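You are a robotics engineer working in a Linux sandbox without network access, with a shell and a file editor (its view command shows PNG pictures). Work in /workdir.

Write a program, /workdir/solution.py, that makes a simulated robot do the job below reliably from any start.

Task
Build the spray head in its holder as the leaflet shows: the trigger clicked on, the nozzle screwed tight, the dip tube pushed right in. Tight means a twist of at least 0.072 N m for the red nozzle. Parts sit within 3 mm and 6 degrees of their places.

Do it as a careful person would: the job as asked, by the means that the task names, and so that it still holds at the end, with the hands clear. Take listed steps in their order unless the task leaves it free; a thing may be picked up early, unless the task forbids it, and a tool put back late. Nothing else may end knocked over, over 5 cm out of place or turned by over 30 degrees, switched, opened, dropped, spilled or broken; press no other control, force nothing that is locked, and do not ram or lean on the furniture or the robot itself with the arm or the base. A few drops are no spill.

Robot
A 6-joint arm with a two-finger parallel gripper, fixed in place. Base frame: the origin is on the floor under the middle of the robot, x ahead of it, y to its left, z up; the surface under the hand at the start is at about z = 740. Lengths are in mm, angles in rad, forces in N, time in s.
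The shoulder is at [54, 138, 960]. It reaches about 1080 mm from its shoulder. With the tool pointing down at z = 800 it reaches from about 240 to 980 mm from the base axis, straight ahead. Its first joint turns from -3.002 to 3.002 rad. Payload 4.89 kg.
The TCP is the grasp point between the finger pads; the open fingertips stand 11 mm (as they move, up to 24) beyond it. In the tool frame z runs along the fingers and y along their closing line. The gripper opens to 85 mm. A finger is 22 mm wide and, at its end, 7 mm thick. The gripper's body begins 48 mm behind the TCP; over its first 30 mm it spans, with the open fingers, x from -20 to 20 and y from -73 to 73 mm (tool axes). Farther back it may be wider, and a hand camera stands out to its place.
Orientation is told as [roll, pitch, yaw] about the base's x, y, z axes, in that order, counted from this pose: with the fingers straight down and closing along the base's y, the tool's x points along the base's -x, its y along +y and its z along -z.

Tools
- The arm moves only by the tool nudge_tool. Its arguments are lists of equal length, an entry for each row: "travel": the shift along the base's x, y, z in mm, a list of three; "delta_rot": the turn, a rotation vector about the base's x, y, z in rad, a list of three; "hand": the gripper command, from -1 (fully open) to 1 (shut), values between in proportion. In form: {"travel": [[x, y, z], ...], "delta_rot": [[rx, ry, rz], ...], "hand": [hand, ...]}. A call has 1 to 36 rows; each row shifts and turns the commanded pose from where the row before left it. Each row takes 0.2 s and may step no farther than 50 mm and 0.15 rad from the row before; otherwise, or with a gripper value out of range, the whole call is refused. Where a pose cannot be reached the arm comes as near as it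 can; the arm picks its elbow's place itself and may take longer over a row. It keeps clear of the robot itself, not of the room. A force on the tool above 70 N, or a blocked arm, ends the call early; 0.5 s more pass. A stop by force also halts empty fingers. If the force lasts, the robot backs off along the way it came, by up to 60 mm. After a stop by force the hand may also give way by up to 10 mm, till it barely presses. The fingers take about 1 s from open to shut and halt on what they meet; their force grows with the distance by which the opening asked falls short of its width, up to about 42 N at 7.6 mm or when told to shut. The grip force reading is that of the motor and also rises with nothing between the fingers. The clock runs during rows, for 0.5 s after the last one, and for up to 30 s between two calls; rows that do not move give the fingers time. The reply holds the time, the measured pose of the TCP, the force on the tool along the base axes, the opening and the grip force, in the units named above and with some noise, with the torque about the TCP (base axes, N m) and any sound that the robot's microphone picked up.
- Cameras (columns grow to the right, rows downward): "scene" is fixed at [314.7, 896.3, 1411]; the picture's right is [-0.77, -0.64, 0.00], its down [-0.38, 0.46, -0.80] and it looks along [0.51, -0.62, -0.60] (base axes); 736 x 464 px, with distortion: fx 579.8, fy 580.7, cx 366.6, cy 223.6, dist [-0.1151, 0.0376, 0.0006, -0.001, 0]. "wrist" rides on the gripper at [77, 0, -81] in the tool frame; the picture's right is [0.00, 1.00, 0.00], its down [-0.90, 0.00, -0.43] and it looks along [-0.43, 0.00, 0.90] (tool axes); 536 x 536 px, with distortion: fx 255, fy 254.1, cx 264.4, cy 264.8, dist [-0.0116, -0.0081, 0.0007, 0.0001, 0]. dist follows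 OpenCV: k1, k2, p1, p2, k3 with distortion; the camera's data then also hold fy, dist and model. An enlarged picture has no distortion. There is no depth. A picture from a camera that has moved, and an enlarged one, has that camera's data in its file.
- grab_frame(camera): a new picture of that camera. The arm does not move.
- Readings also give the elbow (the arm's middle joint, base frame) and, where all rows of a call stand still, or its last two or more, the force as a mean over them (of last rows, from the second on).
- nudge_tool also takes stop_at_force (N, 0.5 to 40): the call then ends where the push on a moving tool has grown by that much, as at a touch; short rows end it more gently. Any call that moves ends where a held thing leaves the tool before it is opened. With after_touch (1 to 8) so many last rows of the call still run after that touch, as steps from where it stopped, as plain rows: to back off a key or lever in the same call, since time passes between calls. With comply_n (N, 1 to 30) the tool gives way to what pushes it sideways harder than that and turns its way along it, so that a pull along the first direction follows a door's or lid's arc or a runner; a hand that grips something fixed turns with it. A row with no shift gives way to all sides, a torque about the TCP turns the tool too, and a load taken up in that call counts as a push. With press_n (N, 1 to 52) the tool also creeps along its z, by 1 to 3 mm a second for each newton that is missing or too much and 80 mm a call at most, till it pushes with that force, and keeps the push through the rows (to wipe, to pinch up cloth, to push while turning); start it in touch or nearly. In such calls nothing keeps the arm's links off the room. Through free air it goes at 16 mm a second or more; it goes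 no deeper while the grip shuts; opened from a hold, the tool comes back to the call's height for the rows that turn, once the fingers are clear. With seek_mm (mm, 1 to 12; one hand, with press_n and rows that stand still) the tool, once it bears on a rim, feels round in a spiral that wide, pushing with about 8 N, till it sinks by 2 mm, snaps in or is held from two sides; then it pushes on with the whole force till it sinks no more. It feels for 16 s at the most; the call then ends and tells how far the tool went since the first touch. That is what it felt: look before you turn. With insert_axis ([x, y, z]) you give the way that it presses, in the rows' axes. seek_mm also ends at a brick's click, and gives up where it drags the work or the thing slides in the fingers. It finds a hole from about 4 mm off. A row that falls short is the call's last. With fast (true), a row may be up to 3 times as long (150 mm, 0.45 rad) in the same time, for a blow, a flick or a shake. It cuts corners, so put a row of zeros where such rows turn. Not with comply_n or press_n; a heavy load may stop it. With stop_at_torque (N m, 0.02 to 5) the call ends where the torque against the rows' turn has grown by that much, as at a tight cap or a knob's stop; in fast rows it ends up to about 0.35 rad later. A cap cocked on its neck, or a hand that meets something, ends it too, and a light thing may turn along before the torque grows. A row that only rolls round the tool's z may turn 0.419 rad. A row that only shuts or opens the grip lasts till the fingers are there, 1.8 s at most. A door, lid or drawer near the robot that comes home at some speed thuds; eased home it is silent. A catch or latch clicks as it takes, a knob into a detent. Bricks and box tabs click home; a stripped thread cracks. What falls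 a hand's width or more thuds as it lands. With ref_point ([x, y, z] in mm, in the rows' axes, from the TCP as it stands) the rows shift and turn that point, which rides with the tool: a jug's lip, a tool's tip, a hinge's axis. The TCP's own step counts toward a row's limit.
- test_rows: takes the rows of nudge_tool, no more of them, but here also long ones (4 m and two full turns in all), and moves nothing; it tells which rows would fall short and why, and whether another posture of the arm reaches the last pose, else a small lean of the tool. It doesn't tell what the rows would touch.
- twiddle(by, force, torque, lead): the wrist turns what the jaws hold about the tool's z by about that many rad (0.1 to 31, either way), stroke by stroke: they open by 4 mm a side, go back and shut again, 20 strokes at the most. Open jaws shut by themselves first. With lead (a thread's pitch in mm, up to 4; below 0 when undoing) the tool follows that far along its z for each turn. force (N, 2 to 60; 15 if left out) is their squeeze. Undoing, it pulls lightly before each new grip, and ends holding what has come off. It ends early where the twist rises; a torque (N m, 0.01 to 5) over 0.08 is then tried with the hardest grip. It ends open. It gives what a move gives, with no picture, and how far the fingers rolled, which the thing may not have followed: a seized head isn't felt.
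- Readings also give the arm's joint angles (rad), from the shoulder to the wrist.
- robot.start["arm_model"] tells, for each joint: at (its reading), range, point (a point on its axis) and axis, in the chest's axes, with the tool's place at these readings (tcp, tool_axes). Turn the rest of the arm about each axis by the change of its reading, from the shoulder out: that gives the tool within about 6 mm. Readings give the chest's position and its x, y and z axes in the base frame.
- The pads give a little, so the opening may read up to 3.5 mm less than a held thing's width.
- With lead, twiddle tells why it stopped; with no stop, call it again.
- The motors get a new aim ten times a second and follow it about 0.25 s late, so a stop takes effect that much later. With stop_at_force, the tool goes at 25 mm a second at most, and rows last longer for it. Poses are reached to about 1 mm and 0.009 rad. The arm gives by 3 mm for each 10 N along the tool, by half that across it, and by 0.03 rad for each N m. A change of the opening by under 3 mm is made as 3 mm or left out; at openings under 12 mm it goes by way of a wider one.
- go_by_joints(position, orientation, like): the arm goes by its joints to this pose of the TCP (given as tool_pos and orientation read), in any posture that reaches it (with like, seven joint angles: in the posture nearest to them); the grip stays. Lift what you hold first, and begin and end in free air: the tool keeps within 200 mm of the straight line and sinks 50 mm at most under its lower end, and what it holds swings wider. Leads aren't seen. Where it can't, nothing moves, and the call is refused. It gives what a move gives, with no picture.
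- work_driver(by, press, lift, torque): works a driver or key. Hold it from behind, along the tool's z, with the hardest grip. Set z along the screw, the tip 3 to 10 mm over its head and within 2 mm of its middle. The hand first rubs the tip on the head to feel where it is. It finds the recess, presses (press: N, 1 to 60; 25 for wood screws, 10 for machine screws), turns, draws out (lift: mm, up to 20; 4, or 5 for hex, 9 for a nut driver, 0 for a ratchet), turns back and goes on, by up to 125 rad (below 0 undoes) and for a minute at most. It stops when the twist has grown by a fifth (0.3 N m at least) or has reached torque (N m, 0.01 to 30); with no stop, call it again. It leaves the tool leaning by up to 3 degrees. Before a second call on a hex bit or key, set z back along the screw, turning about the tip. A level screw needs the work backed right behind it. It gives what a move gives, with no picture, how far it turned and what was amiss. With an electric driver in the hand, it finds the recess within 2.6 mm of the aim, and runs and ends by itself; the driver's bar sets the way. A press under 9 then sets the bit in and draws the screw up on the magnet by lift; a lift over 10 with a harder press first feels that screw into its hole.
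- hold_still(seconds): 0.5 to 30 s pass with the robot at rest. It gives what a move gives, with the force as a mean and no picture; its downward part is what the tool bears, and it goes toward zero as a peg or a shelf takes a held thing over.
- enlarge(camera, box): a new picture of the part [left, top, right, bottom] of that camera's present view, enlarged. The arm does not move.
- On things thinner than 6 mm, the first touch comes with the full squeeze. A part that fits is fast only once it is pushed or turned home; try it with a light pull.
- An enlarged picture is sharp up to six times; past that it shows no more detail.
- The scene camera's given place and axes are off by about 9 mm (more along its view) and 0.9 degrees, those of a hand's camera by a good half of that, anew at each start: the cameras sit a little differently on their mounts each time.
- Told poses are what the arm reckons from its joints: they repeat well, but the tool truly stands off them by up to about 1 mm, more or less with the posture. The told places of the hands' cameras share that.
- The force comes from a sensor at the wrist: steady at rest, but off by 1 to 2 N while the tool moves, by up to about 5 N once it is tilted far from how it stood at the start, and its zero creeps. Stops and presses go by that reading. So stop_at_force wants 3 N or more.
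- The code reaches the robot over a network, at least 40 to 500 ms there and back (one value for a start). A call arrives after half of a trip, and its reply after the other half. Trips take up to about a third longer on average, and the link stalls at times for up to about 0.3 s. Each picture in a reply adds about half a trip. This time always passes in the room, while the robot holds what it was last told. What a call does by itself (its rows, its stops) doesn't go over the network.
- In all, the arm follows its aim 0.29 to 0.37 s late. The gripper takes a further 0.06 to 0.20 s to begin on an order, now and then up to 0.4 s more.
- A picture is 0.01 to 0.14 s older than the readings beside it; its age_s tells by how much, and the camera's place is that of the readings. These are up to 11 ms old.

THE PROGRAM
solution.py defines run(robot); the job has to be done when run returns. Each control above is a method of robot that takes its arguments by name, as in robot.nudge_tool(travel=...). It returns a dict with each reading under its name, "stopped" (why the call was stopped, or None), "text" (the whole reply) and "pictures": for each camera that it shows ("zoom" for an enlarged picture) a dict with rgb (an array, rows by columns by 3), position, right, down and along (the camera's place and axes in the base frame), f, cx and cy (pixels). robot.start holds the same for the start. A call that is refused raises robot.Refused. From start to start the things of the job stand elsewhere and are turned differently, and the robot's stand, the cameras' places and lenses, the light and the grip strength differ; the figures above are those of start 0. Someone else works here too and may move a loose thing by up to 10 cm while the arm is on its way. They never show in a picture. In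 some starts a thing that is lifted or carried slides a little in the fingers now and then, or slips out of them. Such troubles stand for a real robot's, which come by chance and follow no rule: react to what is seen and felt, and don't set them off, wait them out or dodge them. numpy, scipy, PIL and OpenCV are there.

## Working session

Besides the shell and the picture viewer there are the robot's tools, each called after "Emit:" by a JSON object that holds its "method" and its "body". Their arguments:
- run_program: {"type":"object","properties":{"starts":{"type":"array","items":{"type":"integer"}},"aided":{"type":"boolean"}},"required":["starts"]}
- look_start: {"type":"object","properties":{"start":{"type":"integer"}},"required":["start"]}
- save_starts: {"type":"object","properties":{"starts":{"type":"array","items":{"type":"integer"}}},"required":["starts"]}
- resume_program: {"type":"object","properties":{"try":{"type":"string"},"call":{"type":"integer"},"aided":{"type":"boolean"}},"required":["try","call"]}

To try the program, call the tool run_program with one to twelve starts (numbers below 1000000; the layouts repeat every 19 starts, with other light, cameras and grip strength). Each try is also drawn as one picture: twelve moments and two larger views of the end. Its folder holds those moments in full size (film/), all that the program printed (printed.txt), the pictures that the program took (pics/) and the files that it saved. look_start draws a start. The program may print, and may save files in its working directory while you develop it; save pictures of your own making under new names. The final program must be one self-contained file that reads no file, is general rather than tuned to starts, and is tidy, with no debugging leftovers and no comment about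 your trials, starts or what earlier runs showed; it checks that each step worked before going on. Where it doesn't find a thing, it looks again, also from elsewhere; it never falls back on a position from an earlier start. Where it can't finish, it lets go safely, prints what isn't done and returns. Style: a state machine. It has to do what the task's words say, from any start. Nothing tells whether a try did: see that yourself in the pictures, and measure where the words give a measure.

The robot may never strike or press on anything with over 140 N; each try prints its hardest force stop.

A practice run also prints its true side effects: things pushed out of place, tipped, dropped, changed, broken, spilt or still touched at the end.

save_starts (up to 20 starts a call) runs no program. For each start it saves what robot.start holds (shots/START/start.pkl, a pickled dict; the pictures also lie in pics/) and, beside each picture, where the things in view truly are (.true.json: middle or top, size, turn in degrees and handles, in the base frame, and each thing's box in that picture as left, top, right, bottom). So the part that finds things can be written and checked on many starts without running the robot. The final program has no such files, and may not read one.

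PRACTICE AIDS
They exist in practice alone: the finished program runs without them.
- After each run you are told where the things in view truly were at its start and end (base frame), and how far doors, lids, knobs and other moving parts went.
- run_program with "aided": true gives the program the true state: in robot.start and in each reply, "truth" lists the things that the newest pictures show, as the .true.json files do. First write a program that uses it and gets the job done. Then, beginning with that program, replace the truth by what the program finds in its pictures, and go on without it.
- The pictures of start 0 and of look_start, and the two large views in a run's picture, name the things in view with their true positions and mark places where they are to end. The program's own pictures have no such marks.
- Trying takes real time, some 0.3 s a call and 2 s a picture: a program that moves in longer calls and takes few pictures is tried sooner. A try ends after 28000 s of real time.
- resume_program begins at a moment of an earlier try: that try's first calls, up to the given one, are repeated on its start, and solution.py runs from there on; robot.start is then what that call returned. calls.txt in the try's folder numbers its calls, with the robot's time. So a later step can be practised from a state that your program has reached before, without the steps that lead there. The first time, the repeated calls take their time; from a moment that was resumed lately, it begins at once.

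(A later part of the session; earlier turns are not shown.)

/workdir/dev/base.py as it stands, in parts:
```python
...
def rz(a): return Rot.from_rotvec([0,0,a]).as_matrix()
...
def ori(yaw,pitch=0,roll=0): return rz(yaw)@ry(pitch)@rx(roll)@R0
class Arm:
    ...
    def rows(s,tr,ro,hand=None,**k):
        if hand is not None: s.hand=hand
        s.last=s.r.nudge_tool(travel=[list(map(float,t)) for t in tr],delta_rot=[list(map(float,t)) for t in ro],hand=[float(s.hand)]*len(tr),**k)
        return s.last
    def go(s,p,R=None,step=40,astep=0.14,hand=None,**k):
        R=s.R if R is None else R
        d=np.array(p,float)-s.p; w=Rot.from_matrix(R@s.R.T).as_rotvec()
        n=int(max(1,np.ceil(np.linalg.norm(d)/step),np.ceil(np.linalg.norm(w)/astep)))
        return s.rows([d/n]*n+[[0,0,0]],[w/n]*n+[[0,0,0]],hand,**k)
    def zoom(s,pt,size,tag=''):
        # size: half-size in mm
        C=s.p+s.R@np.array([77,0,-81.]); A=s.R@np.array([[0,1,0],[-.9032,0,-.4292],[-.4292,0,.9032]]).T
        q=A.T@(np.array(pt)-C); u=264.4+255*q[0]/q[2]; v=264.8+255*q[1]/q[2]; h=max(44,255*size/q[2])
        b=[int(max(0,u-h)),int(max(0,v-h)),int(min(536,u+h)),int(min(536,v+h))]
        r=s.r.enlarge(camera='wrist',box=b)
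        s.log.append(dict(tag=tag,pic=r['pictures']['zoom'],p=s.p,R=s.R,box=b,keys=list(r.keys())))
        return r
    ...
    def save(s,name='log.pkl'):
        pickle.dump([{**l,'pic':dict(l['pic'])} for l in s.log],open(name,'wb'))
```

View /tmp/a.png

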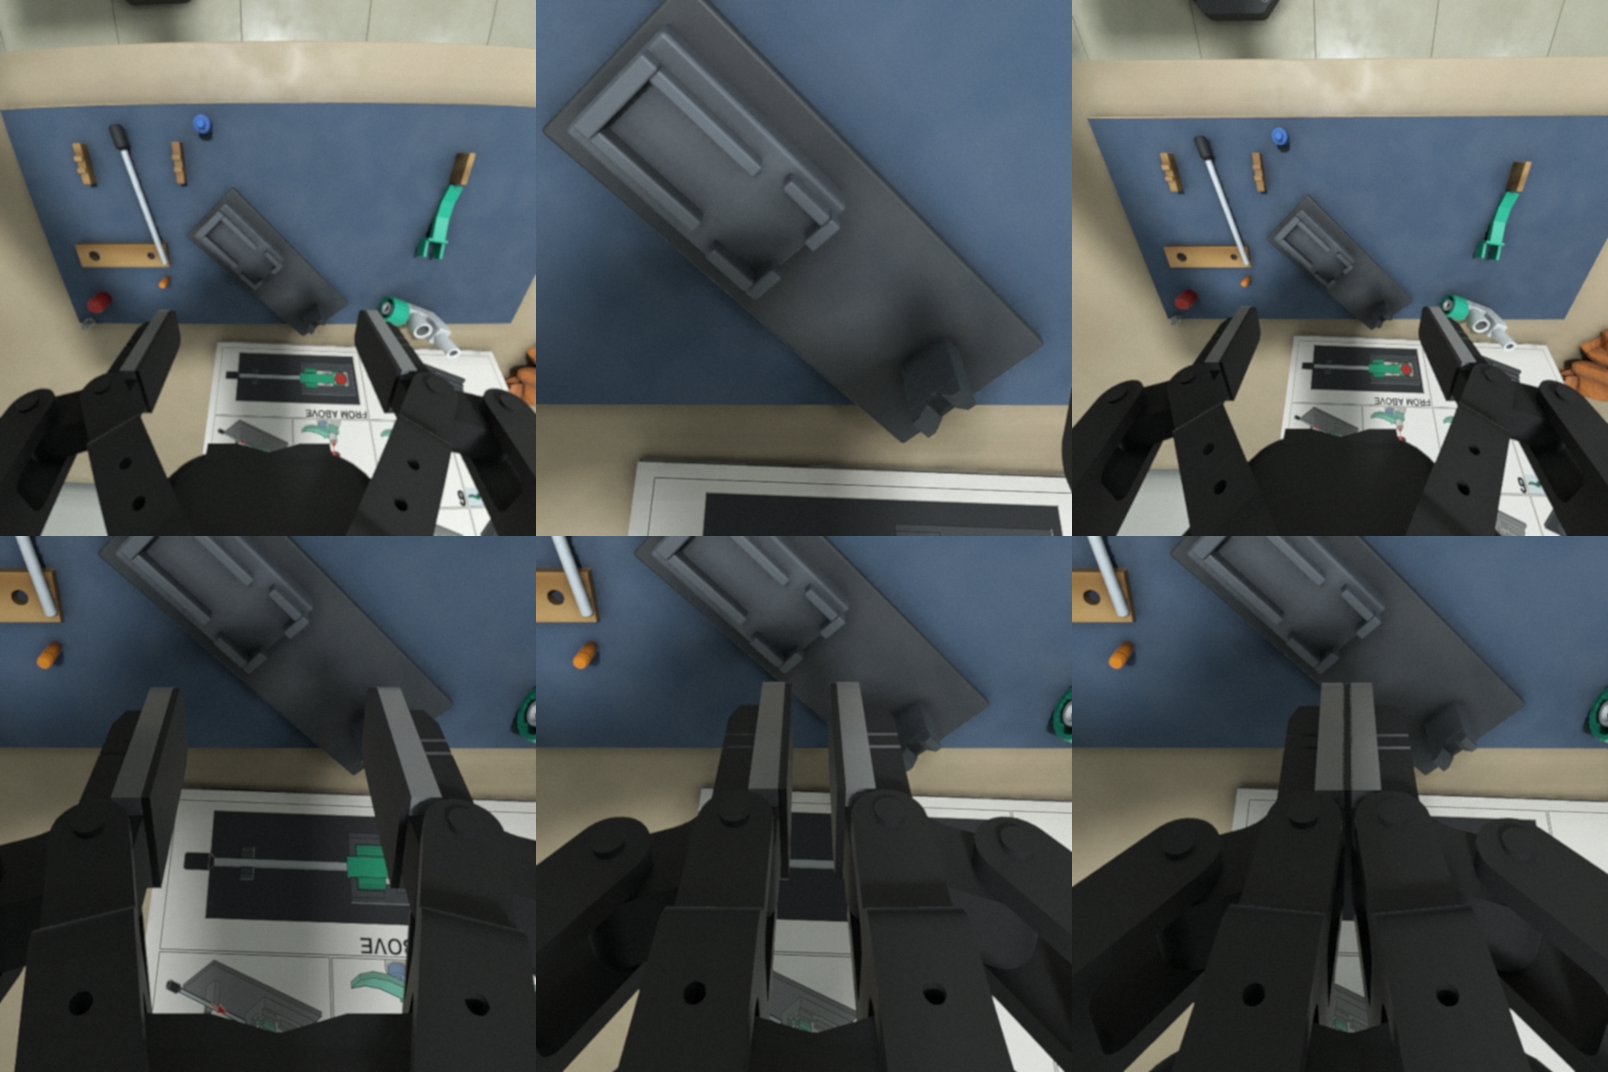

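```bash
cd /workdir; cat > dev/e2.py <<'E'
def run(robot):
    a=Arm(robot)
    T={t['name']:t for t in robot.start['truth']}
    def goto(p,R):
        # lift, then move
        y0=np.arctan2(-a.R[0,1],a.R[1,1]); y1=np.arctan2(-R[0,1],R[1,1])
        if abs(y1-y0)>2.5:
            a.go([a.p[0],a.p[1],max(a.p[2],900)],ori((y0+y1)/2))
        r=a.go(p,R)
        if r['stopped']: print('stopped',r['stopped'])
    def view(P,yaw,pitch,off,d,size,tag):
        R=ori(yaw,-pitch)
        dirn=R@np.array([-np.sin(off),0,np.cos(off)])
        C=np.array(P)-d*dirn
        p=C-R@np.array([77,0,-81.])
        goto(p,R); 
        a.zoom(P,size,tag)
    # calibration views
    P=[700,300,750]
    for yaw,pitch in [(0,0),(0,0.4),(0,-0.3),(-0.8,0.3),(-1.6,0),(-1.6,0.4),(0.8,0.3),(1.6,0),(1.6,0.4),(0,0.7)]:
        view(P,yaw,pitch,0.2,330,200,'cal')
    for h in [-1,-0.5,0,0.5,0.8]:
        r=a.rows([[0,0,0]],[[0,0,0]],h)
        for sgn in (-1,1):
            a.zoom(a.p+a.R@np.array([5,sgn*(r['width']/2+3),5]),25,'finger %.1f %d'%(r['width'],sgn))
    a.rows([[0,0,0]],[[0,0,0]],-1)
    for name,size,dz in [('spray head holder',60,0),('pump body',48,0),('green trigger',46,0),('red nozzle',20,0),('blue piston',20,0),('orange swirl pin',20,0),('steel spring',20,0),('white dip tube',90,0)]:
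        t=T[name]; c=np.array(t['centre']); y=np.radians(t['yaw'])
        pts=[c]
        if name=='spray head holder':
            pts=[c+rz(y)@np.array([-50,0,5]),c+rz(y)@np.array([60,0,0])]
        goto([a.p[0],a.p[1],930],ori(np.arctan2(-a.R[0,1],a.R[1,1])))
        goto([c[0],c[1],930],ori(0))
        y0=(y+np.pi/4)%(np.pi/2)-np.pi/4
        yaws=[y0-np.pi/2,y0,y0+np.pi/2]+([y0+np.pi] if y0<0.2 else [y0-np.pi] ) 
        big=size>30
        if not big: yaws=[-1.2,0,1.2]
        for P in pts:
            for yaw in yaws:
                if abs(yaw)>2.9 or yaw<-2.2: continue
                view(P,yaw,0,0.0,175 if big else 140,size,name+' top')
                view(P,yaw,0.45,0.45,210 if big else 170,size,name+' side')
                goto(a.p+[0,0,30],ori(yaw))
    a.save()
E
cat dev/base.py dev/e2.py > solution.py
```

```text
(no output)
```

Emit:
{"method": "run_program", "body": {"starts": [6], "aided": true}}

```text
start 6: the program ran to its end; ended at 264 s after 188 calls; force stops 0; side effects: none; picture: runs/004_start6/film.png
truly, at the start (base frame, mm): spray head holder middle [634.0, 350.0, 772.0], turned 36.0 degrees; pump body middle [639.0, 610.0, 785.0], turned 179.0 degrees; steel spring middle [610.0, 44.0, 756.0], turned 6.0 degrees; blue piston middle [741.0, 159.0, 761.0], turned -18.0 degrees; orange swirl pin middle [602.0, 115.0, 759.0], turned -53.0 degrees; white dip tube middle [541.0, 182.0, 754.0], turned -172.0 degrees; green trigger middle [529.0, 554.0, 757.0], turned 81.0 degrees; red nozzle middle [672.0, 70.0, 760.0], turned 20.0 degrees; blue work board middle [613.0, 321.0, 755.0], turned -90.0 degrees; leaflet middle [891.0, 269.0, 873.0], turned -84.0 degrees
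truly, at the end (base frame, mm): spray head holder middle [634.0, 350.0, 772.0], turned 36.0 degrees; pump body middle [639.0, 610.0, 785.0], turned 179.0 degrees; steel spring middle [610.0, 44.0, 756.0], turned 6.0 degrees; blue piston middle [741.0, 159.0, 761.0], turned -18.0 degrees; orange swirl pin middle [602.0, 115.0, 759.0], turned -53.0 degrees; white dip tube middle [541.0, 182.0, 754.0], turned -172.0 degrees; green trigger middle [529.0, 554.0, 757.0], turned 81.0 degrees; red nozzle middle [672.0, 70.0, 760.0], turned 20.0 degrees; blue work board middle [613.0, 321.0, 755.0], turned -90.0 degrees; leaflet middle [891.0, 269.0, 873.0], turned -84.0 degrees
```

```bash
cd /workdir; cat > dev/show.py <<'E'
import pickle,sys,numpy as np
from PIL import Image, ImageDraw
def sheet(ims,labels,out,cols=4,size=400):
    rows=(len(ims)+cols-1)//cols
    M=Image.new('RGB',(size*cols,size*rows))
    for k,(i,l) in enumerate(zip(ims,labels)):
        i=Image.fromarray(i); s=size/max(i.size); i=i.resize((int(i.width*s),int(i.height*s)),Image.LANCZOS)
        ImageDraw.Draw(i).text((3,3),str(l),fill='yellow')
        M.paste(i,((k%cols)*size,(k//cols)*size))
    M.save(out)
if __name__=='__main__':
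    L=pickle.load(open(sys.argv[1],'rb'))
    idx=[i for i,l in enumerate(L) if any(s in l['tag'] for s in sys.argv[2].split(','))]
    sheet([L[i]['pic']['rgb'] for i in idx],['%d %s'%(i,L[i]['tag']) for i in idx],sys.argv[3],int(sys.argv[4]),int(sys.argv[5]))
E
python3 dev/show.py runs/004_start6/log.pkl cal,finger /tmp/a.png 5 320; python3 dev/show.py runs/004_start6/log.pkl pump,trigger /tmp/b.png 4 480
```

```text
(no output)
```

View /tmp/a.png

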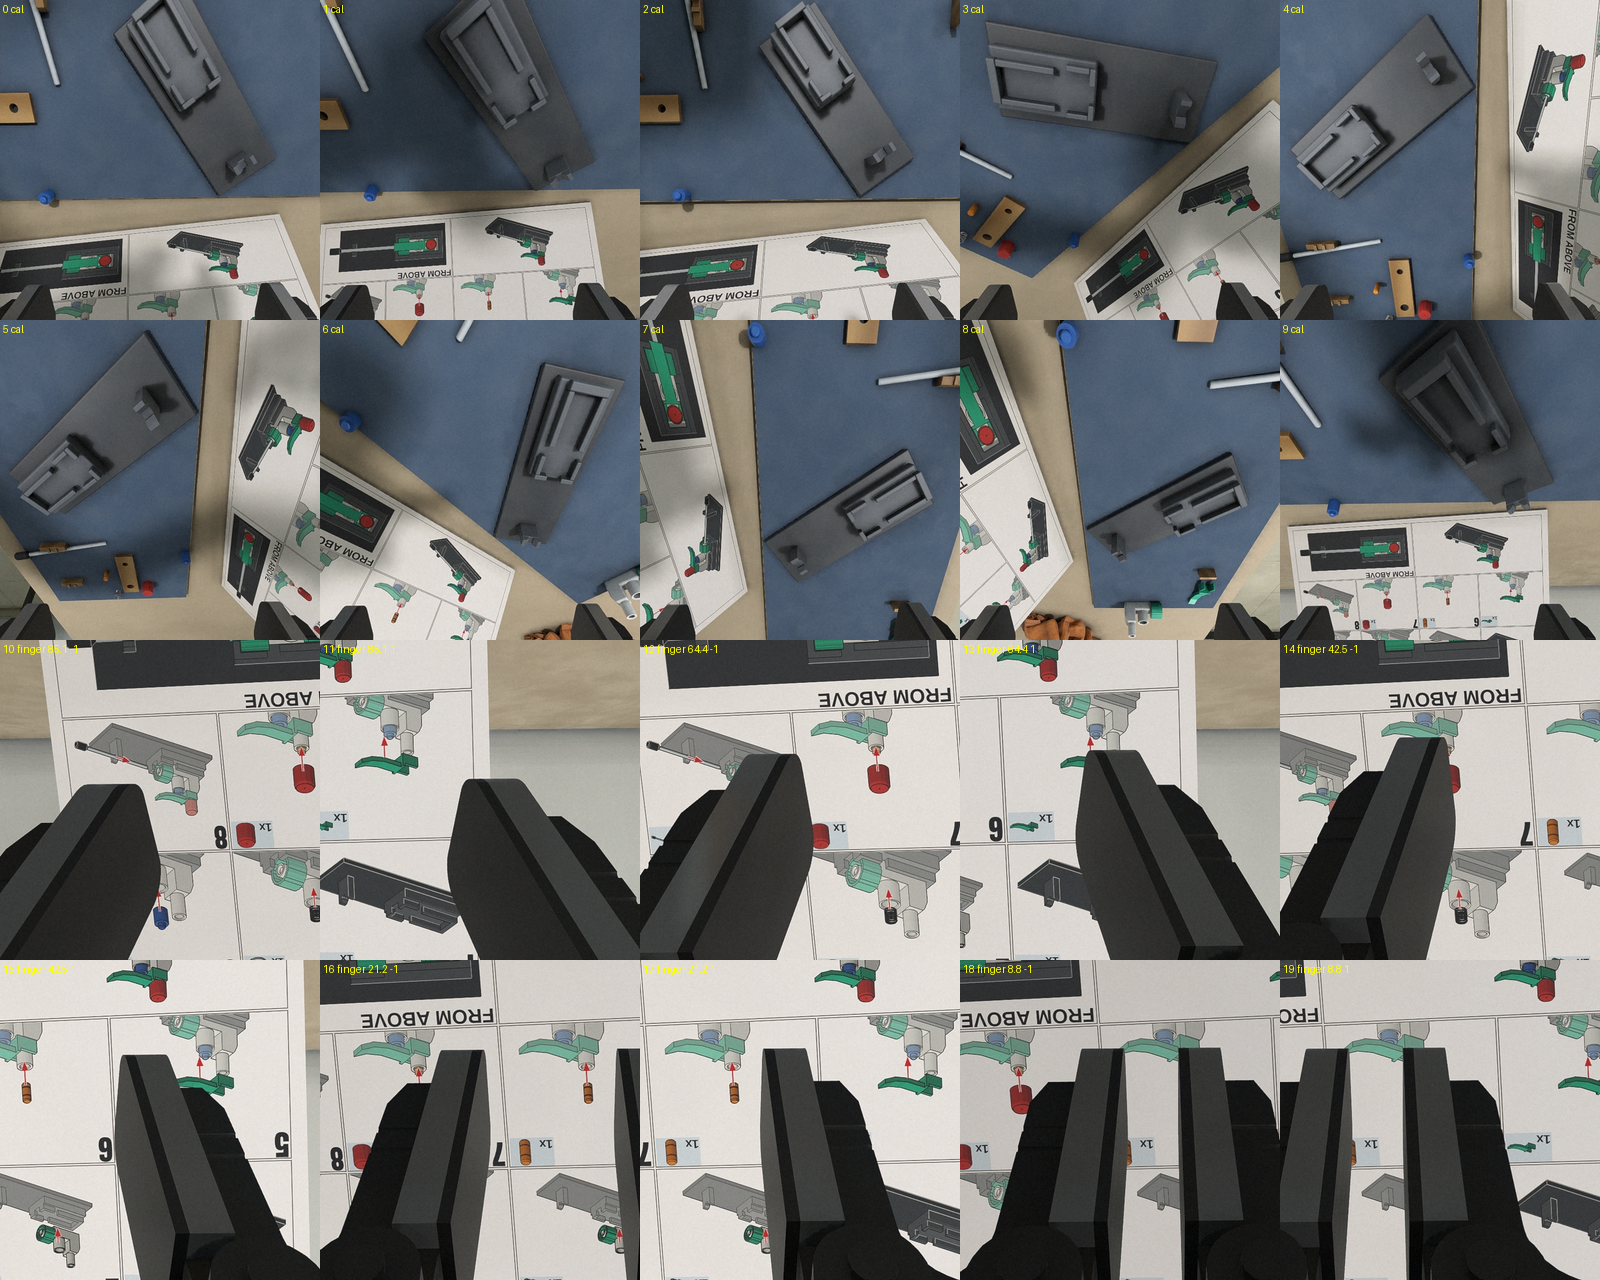

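View /tmp/b.png

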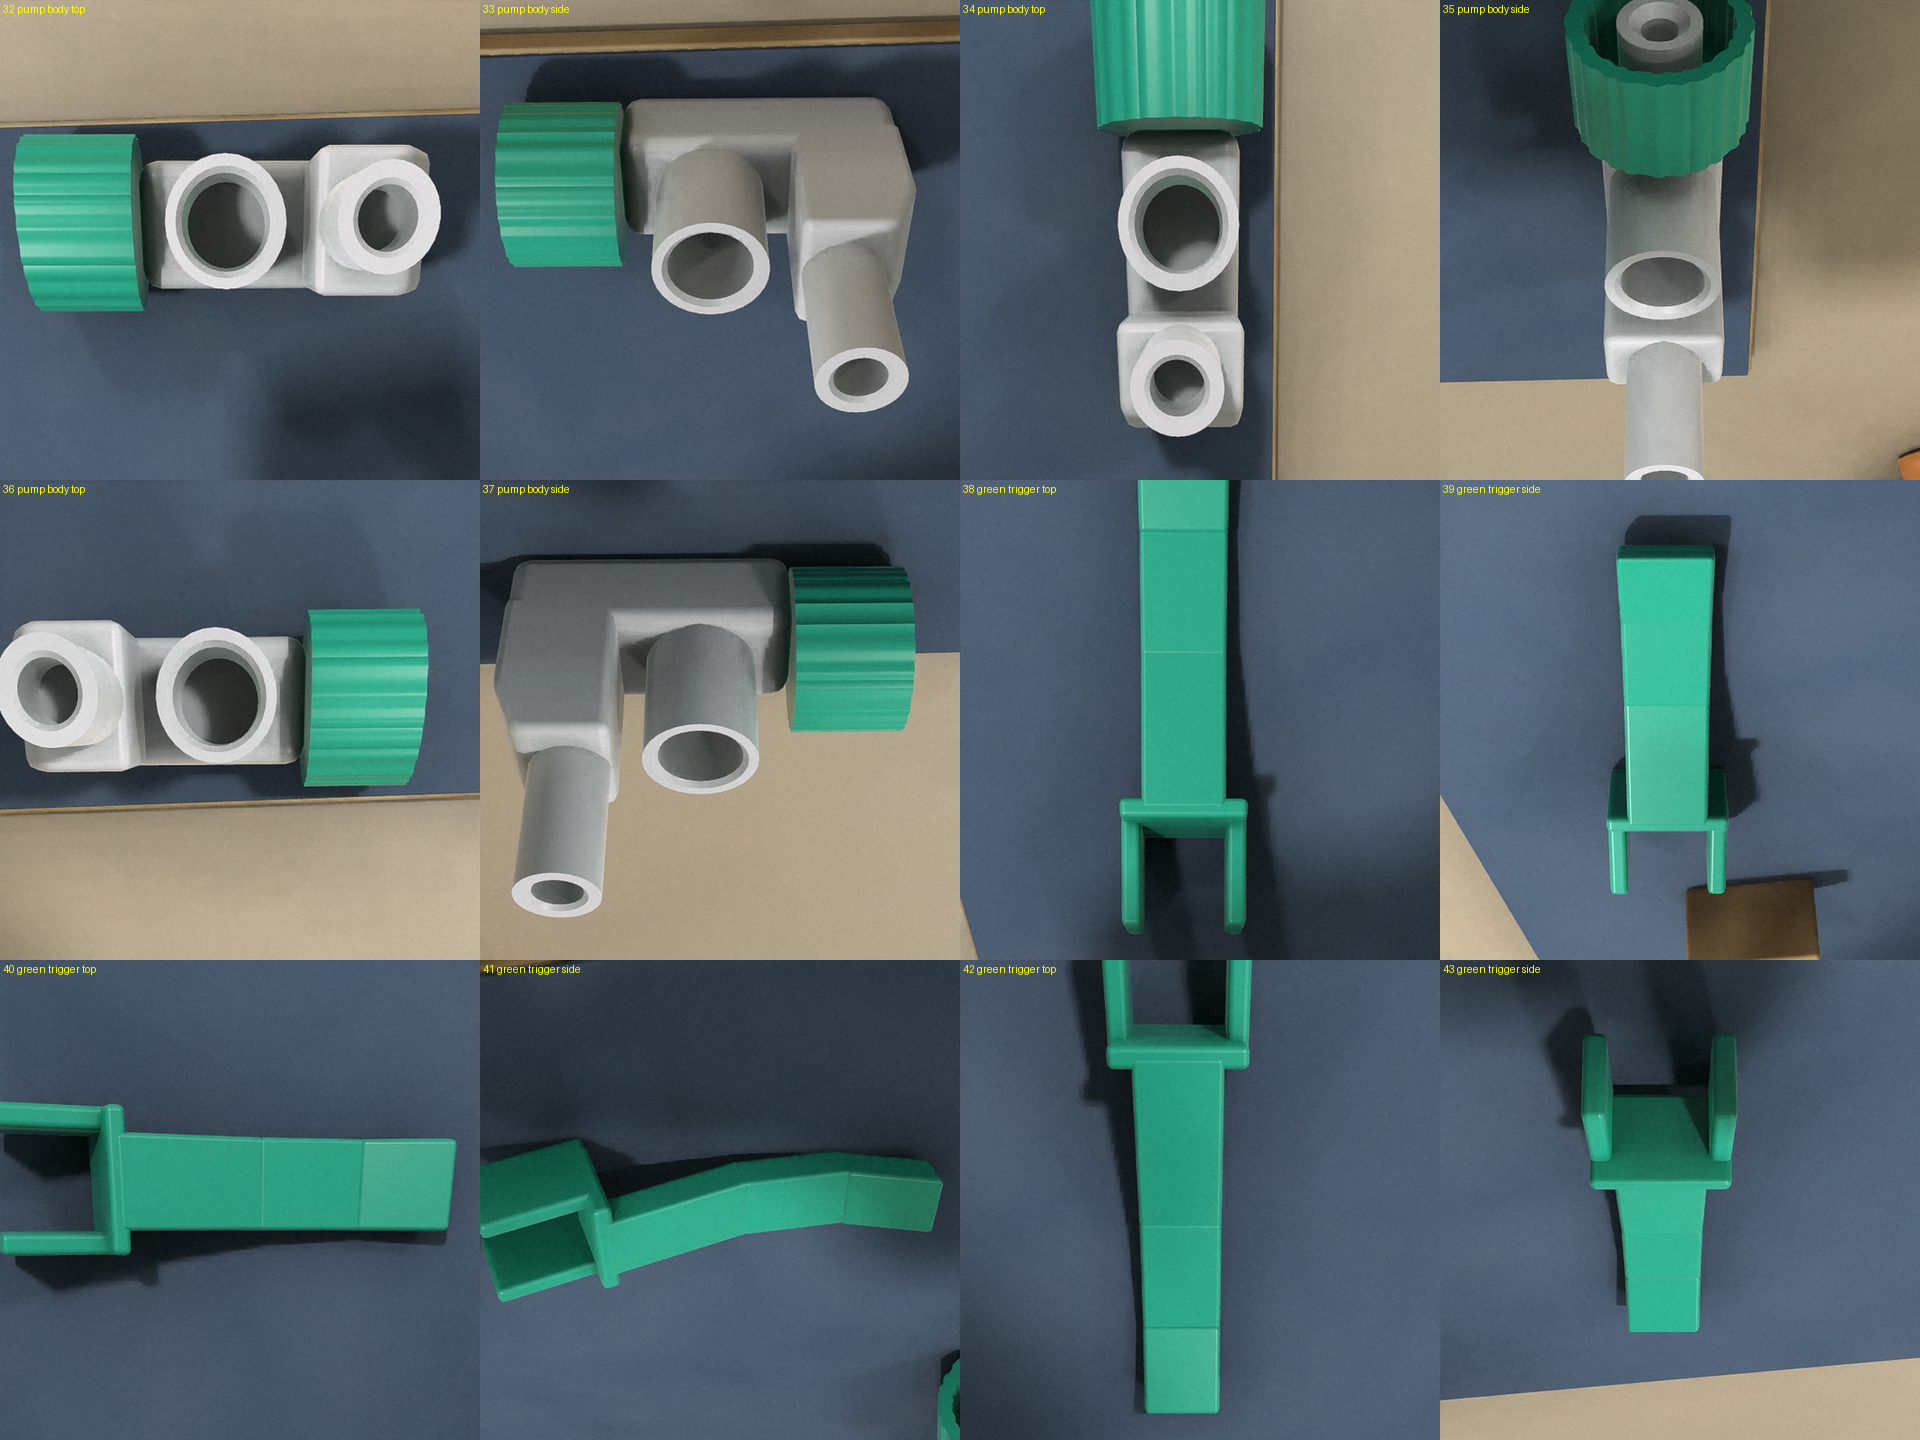

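```bash
cd /workdir; python3 dev/show.py runs/004_start6/log.pkl holder /tmp/a.png 4 480; python3 dev/show.py runs/004_start6/log.pkl nozzle,piston,pin,spring,tube /tmp/b.png 6 300
```

```text
(no output)
```

View /tmp/a.png

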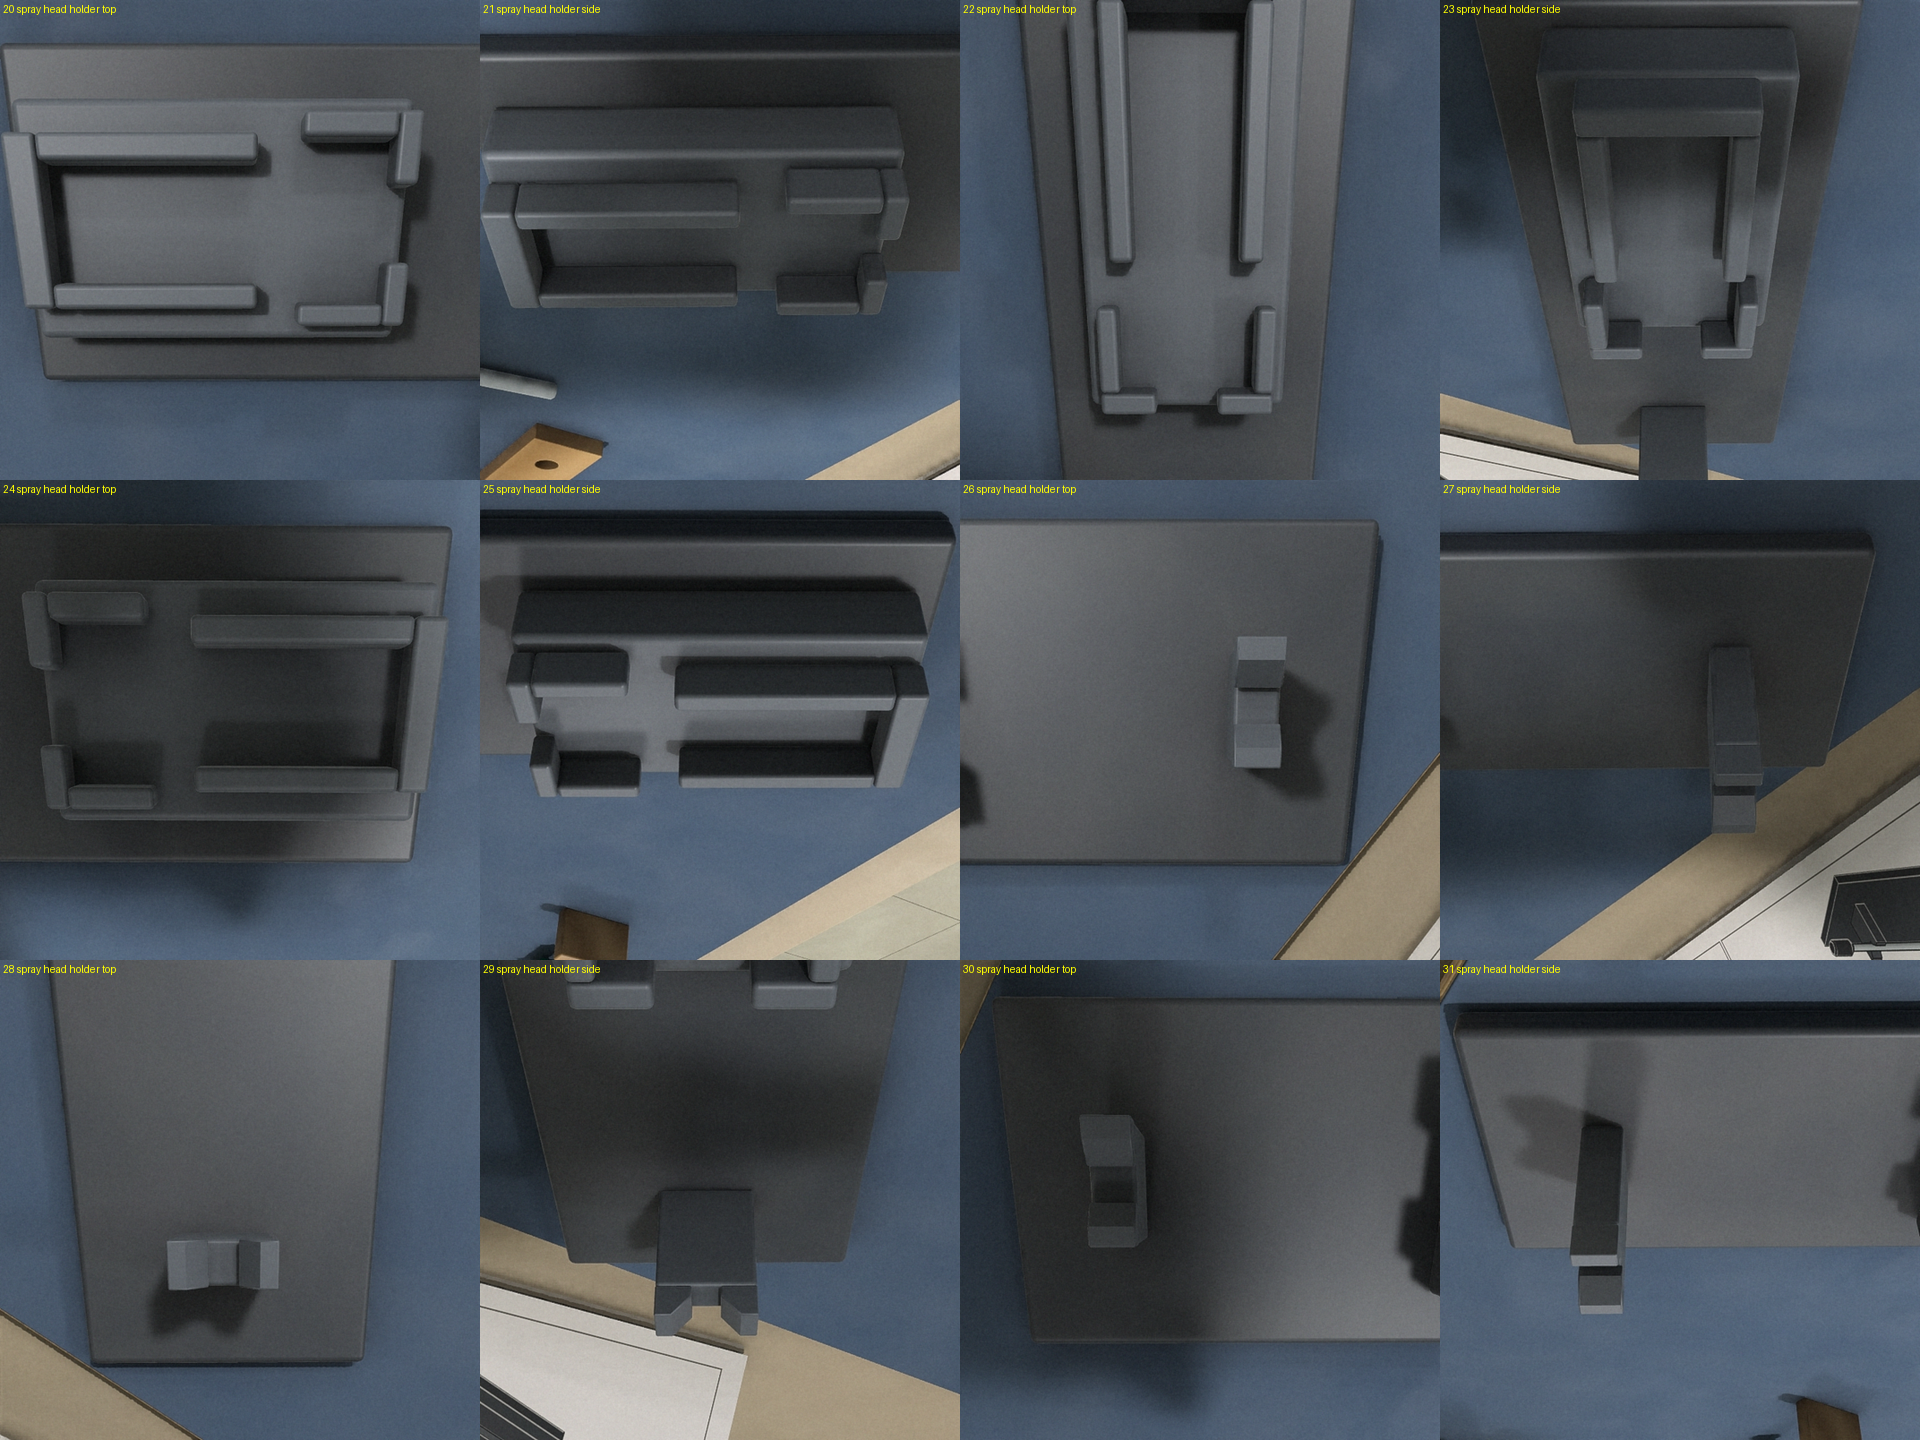

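View /tmp/b.png

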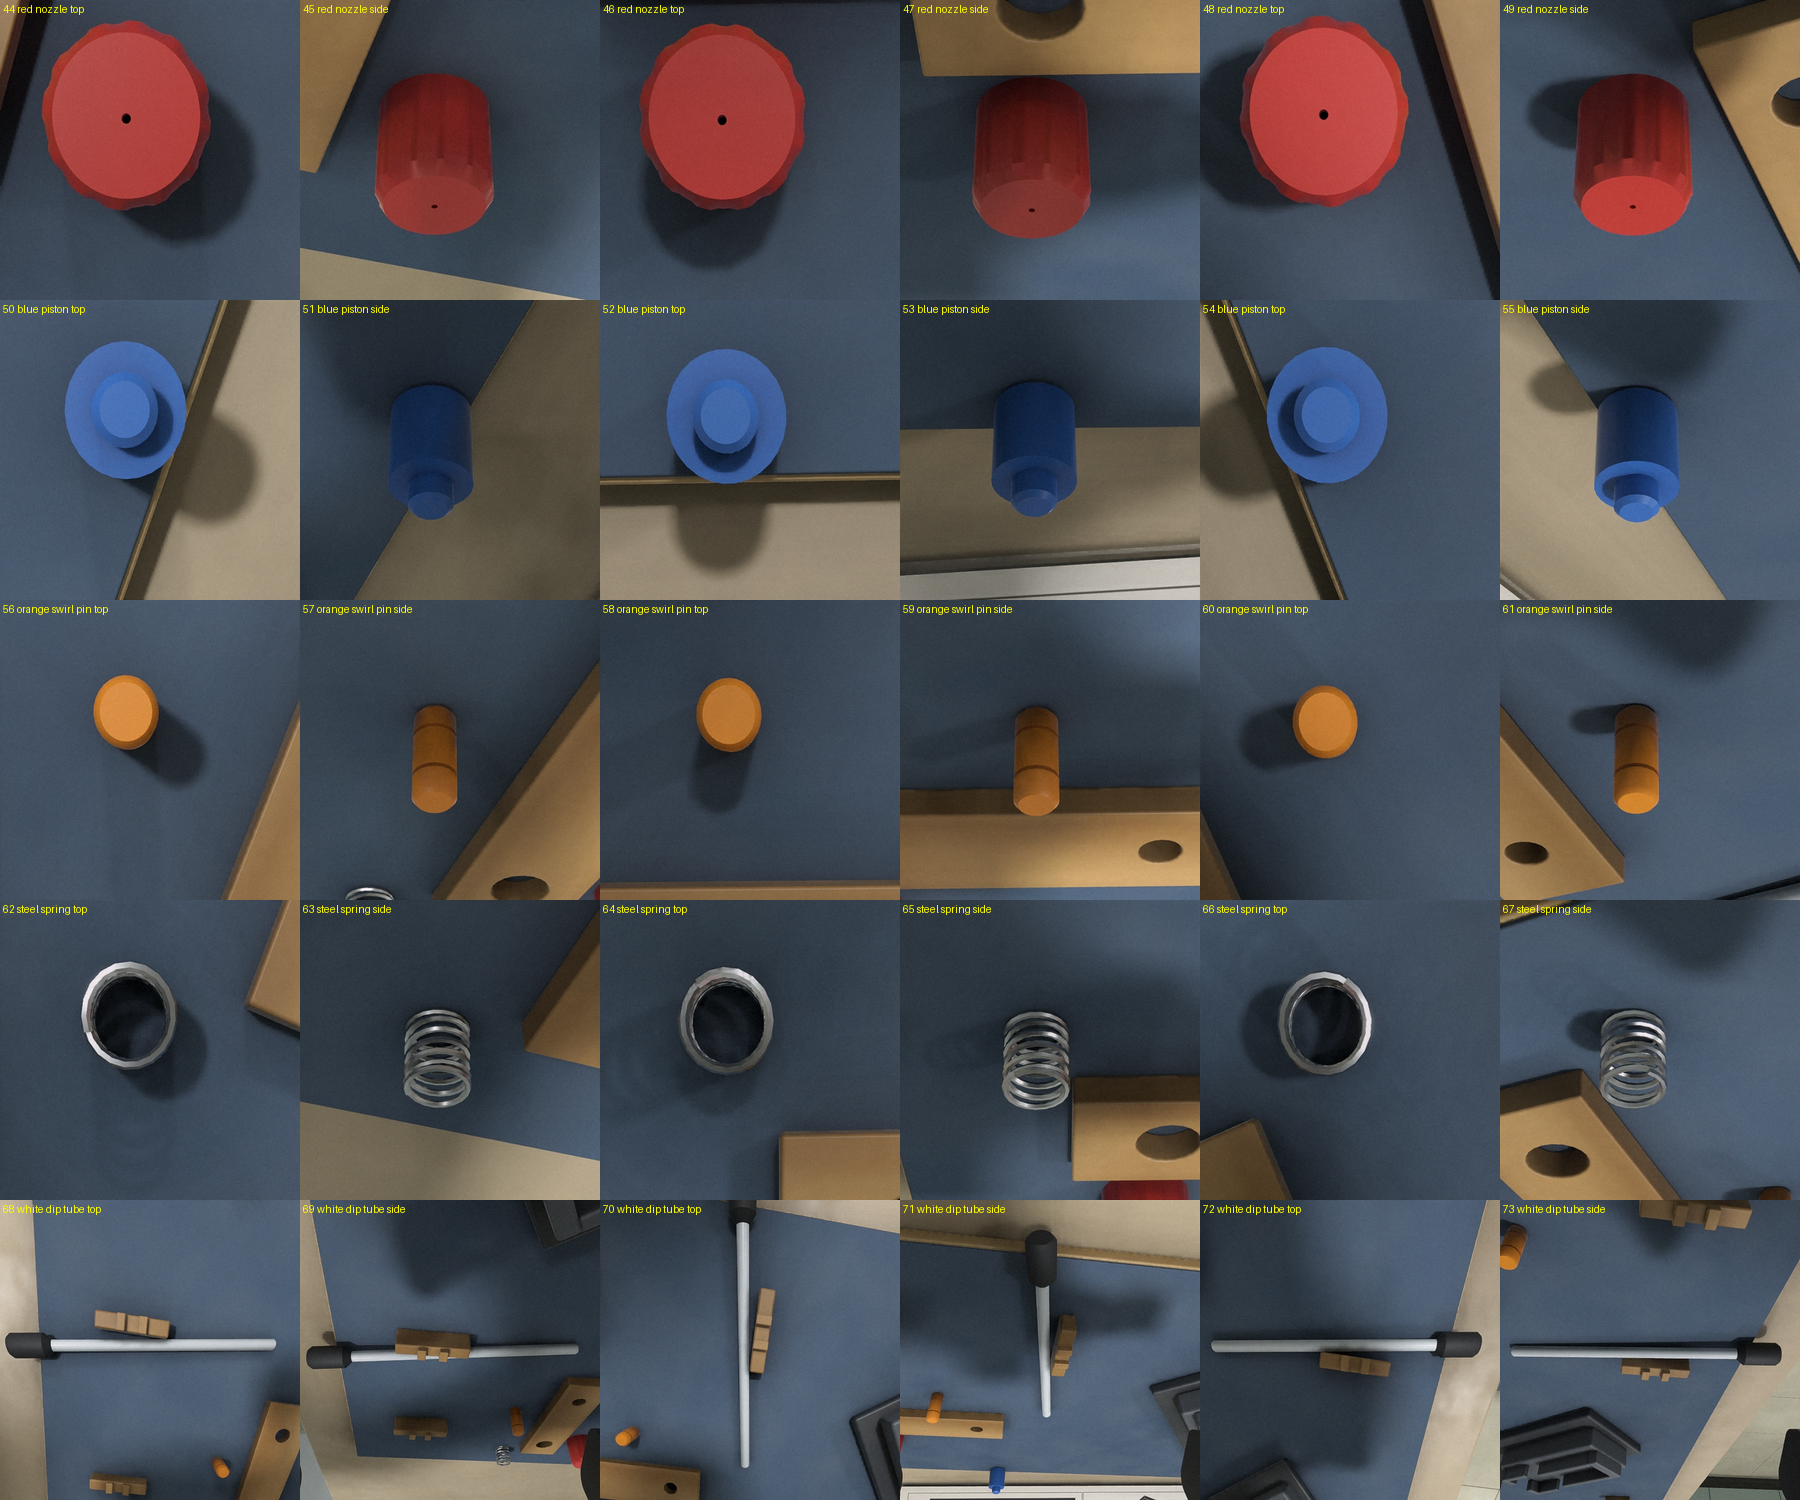

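```bash
cd /workdir; cat > dev/cal0.py <<'E'
import pickle,numpy as np,cv2,itertools
from scipy.spatial.transform import Rotation as Rot
from scipy.optimize import least_squares
L=pickle.load(open('runs/004_start6/log.pkl','rb'))
def camof(pic):
    A=np.array([pic['right'],pic['down'],pic['along']]).T
    u,s,vt=np.linalg.svd(A); return np.array(pic['position'],float),u@vt
V=[l for l in L if l['tag']=='cal' or l['tag'].startswith('finger 85')]
sift=cv2.SIFT_create(contrastThreshold=0.02)
F=[sift.detectAndCompute(cv2.cvtColor(l['pic']['rgb'],cv2.COLOR_RGB2GRAY),None) for l in V]
def rays(l,uv,x):
    C,A=camof(l['pic']); p=l['pic']
    d=np.c_[(uv[:,0]-p['cx'])/p['f'],(uv[:,1]-p['cy'])/p['f'],np.ones(len(uv))]
    d/=np.linalg.norm(d,axis=1)[:,None]
    return C+A@x[:3],d@(A@Rot.from_rotvec(x[3:6]).as_matrix()).T
M=[]
for i,j in itertools.combinations(range(len(V)),2):
    if np.linalg.norm(V[i]['p']-V[j]['p'])<5: continue
    m=cv2.BFMatcher().knnMatch(F[i][1],F[j][1],k=2)
    m=[a for a,b in m if a.distance<0.7*b.distance]
    if len(m)<5: continue
    M.append((i,j,np.array([F[i][0][a.queryIdx].pt for a in m])-0.25+OFF if 0 else np.array([F[i][0][a.queryIdx].pt for a in m]),np.array([F[j][0][a.trainIdx].pt for a in m])))
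def res(x):
    r=[]
    for i,j,a,b in M:
        C1,d1=rays(V[i],a+x[6:8],x);C2,d2=rays(V[j],b+x[6:8],x)
        n=np.cross(d1,d2); n/=np.linalg.norm(n,axis=1)[:,None]
        r.append(n@(C2-C1))
    return np.concatenate(r+[x[6:8]*0.1])
x=np.zeros(8)
for sc in (5,2,1,.5,.3):
    s=least_squares(res,x,loss='cauchy',f_scale=sc,x_scale=[1,1,1,.003,.003,.003,1,1]); x=s.x
    r=res(x); print(x.round(4),len(r),np.median(abs(r)))
k=0
for i,j,a,b in M:
    print(i,j,len(a),np.median(r[k:k+len(a)]).round(2),np.median(abs(r[k:k+len(a)])).round(2),end=' | ');k+=len(a)
print()
for l in L[:12]:
    C,A=camof(l['pic']); print((l['R'].T@(C-l['p'])).round(2),(l['R'].T@A).round(4).ravel())
E
python3 dev/cal0.py
```

```text
[ 1.6124000e+00 -8.0535900e+01  3.1929560e+02  2.7810000e-01
 -4.2820000e-01  1.1261000e+00  3.1503000e+00  1.3929101e+03] 3197 0.38965822157672275
[ 2.0053000e+00 -8.0655000e+01  3.1917010e+02  3.9120000e-01
 -4.3220000e-01  1.0711000e+00  1.8263000e+00  1.7731853e+03] 3197 0.3855365060196733
[ 2.0121000e+00 -8.0761000e+01  3.1917970e+02  4.4700000e-01
 -4.5010000e-01  1.0193000e+00  1.1821000e+00  1.8836173e+03] 3197 0.3689292253020823
[ 1.7031000e+00 -8.0855600e+01  3.1924630e+02  4.7090000e-01
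 -4.5690000e-01  9.5930000e-01  6.1160000e-01  1.8406012e+03] 3197 0.31959826528515073
[ 3.4614000e+00 -8.1947400e+01  3.1810830e+02  6.0190000e-01
 -4.2410000e-01  8.6500000e-01  9.4700000e-02  3.8429635e+03] 3197 0.29208698123521265
0 1 87 0.4 0.4 | 0 2 105 0.25 0.25 | 0 3 64 0.14 0.14 | 0 4 102 0.28 0.28 | 0 5 33 0.65 0.65 | 0 6 99 -0.34 0.34 | 0 7 74 -0.49 0.49 | 0 8 35 -0.04 0.04 | 0 9 54 -0.13 0.13 | 0 10 42 0.11 0.25 | 0 11 19 -0.72 0.72 | 1 2 72 0.5 0.5 | 1 3 91 0.07 0.07 | 1 4 59 -0.45 0.45 | 1 5 42 -0.14 0.14 | 1 6 92 0.26 0.26 | 1 7 44 0.07 0.07 | 1 8 33 0.69 0.69 | 1 9 112 -0.85 0.85 | 1 10 44 -0.08 0.19 | 1 11 24 0.01 0.04 | 2 3 42 -0.68 0.68 | 2 4 98 -0.13 0.13 | 2 5 33 0.25 0.25 | 2 6 89 0.18 0.18 | 2 7 77 0.07 0.14 | 2 8 48 0.41 0.41 | 2 9 43 0.04 0.04 | 2 10 28 0.02 0.13 | 2 11 16 -0.57 0.57 | 3 4 62 -0.88 0.88 | 3 5 57 0.2 0.2 | 3 6 65 0.15 0.15 | 3 7 49 -0.33 0.33 | 3 8 32 0.71 0.71 | 3 9 57 1.46 1.46 | 3 10 26 0.3 0.3 | 3 11 23 0.56 0.56 | 4 5 65 -0.22 0.22 | 4 6 91 -0.07 0.07 | 4 7 75 1.37 1.37 | 4 8 41 0.42 0.42 | 4 9 49 0.45 0.45 | 4 10 41 -0.21 0.21 | 4 11 15 -0.16 0.16 | 5 6 36 0.12 0.12 | 5 7 28 1.06 1.06 | 5 8 25 -0.09 0.14 | 5 9 26 0.95 0.95 | 5 10 16 0.27 0.27 | 5 11 24 0.5 0.5 | 6 7 73 -0.28 0.28 | 6 8 79 0.41 0.41 | 6 9 72 -1.0 1.0 | 6 10 42 -0.09 0.09 | 6 11 25 -0.39 0.39 | 7 8 54 -0.98 0.98 | 7 9 36 -1.3 1.3 | 7 10 25 -0.32 0.32 | 7 11 14 -0.85 0.85 | 8 9 25 -0.38 0.38 | 8 10 29 0.39 0.39 | 8 11 17 0.21 0.21 | 
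[ 77.56   0.3  -80.65] [ 1.000e-04 -9.028e-01 -4.301e-01  1.000e+00 -1.000e-04  4.000e-04
 -4.000e-04 -4.301e-01  9.028e-01]
[ 78.08   0.3  -81.  ] [ 1.100e-03 -9.030e-01 -4.297e-01  1.000e+00  4.000e-04  1.700e-03
 -1.400e-03 -4.297e-01  9.030e-01]
[ 77.15   0.48 -80.55] [-2.000e-04 -9.036e-01 -4.284e-01  1.000e+00 -8.000e-04  1.200e-03
 -1.400e-03 -4.284e-01  9.036e-01]
[ 7.807e+01 -1.000e-02 -8.079e+01] [ 6.000e-04 -9.030e-01 -4.295e-01  1.000e+00  9.000e-04 -5.000e-04
  8.000e-04 -4.295e-01  9.030e-01]
[ 77.32  -0.61 -80.4 ] [-3.000e-04 -9.026e-01 -4.305e-01  1.000e+00  2.000e-04 -1.200e-03
  1.200e-03 -4.305e-01  9.026e-01]
[ 77.9   -0.51 -81.02] [ 1.000e-04 -9.026e-01 -4.304e-01  1.000e+00  7.000e-04 -1.300e-03
  1.500e-03 -4.304e-01  9.026e-01]
[ 77.28   0.35 -80.42] [-7.000e-04 -9.028e-01 -4.300e-01  1.000e+00 -1.800e-03  2.000e-03
 -2.600e-03 -4.300e-01  9.028e-01]
[ 76.56   0.69 -80.27] [ 4.000e-04 -9.028e-01 -4.300e-01  1.000e+00 -4.000e-04  1.800e-03
 -1.700e-03 -4.300e-01  9.028e-01]
[ 76.96   0.49 -80.42] [-6.000e-04 -9.023e-01 -4.312e-01  1.000e+00 -1.600e-03  2.000e-03
 -2.500e-03 -4.312e-01  9.023e-01]
[ 78.     0.37 -81.04] [-1.000e-04 -9.030e-01 -4.296e-01  1.000e+00 -6.000e-04  1.000e-03
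 -1.100e-03 -4.296e-01  9.030e-01]
[ 78.08   0.38 -81.11] [-4.000e-04 -9.031e-01 -4.294e-01  1.000e+00 -7.000e-04  7.000e-04
 -9.000e-04 -4.294e-01  9.031e-01]
[ 78.08   0.38 -81.11] [-4.000e-04 -9.031e-01 -4.294e-01  1.000e+00 -7.000e-04  7.000e-04
 -1.000e-03 -4.294e-01  9.031e-01]
```

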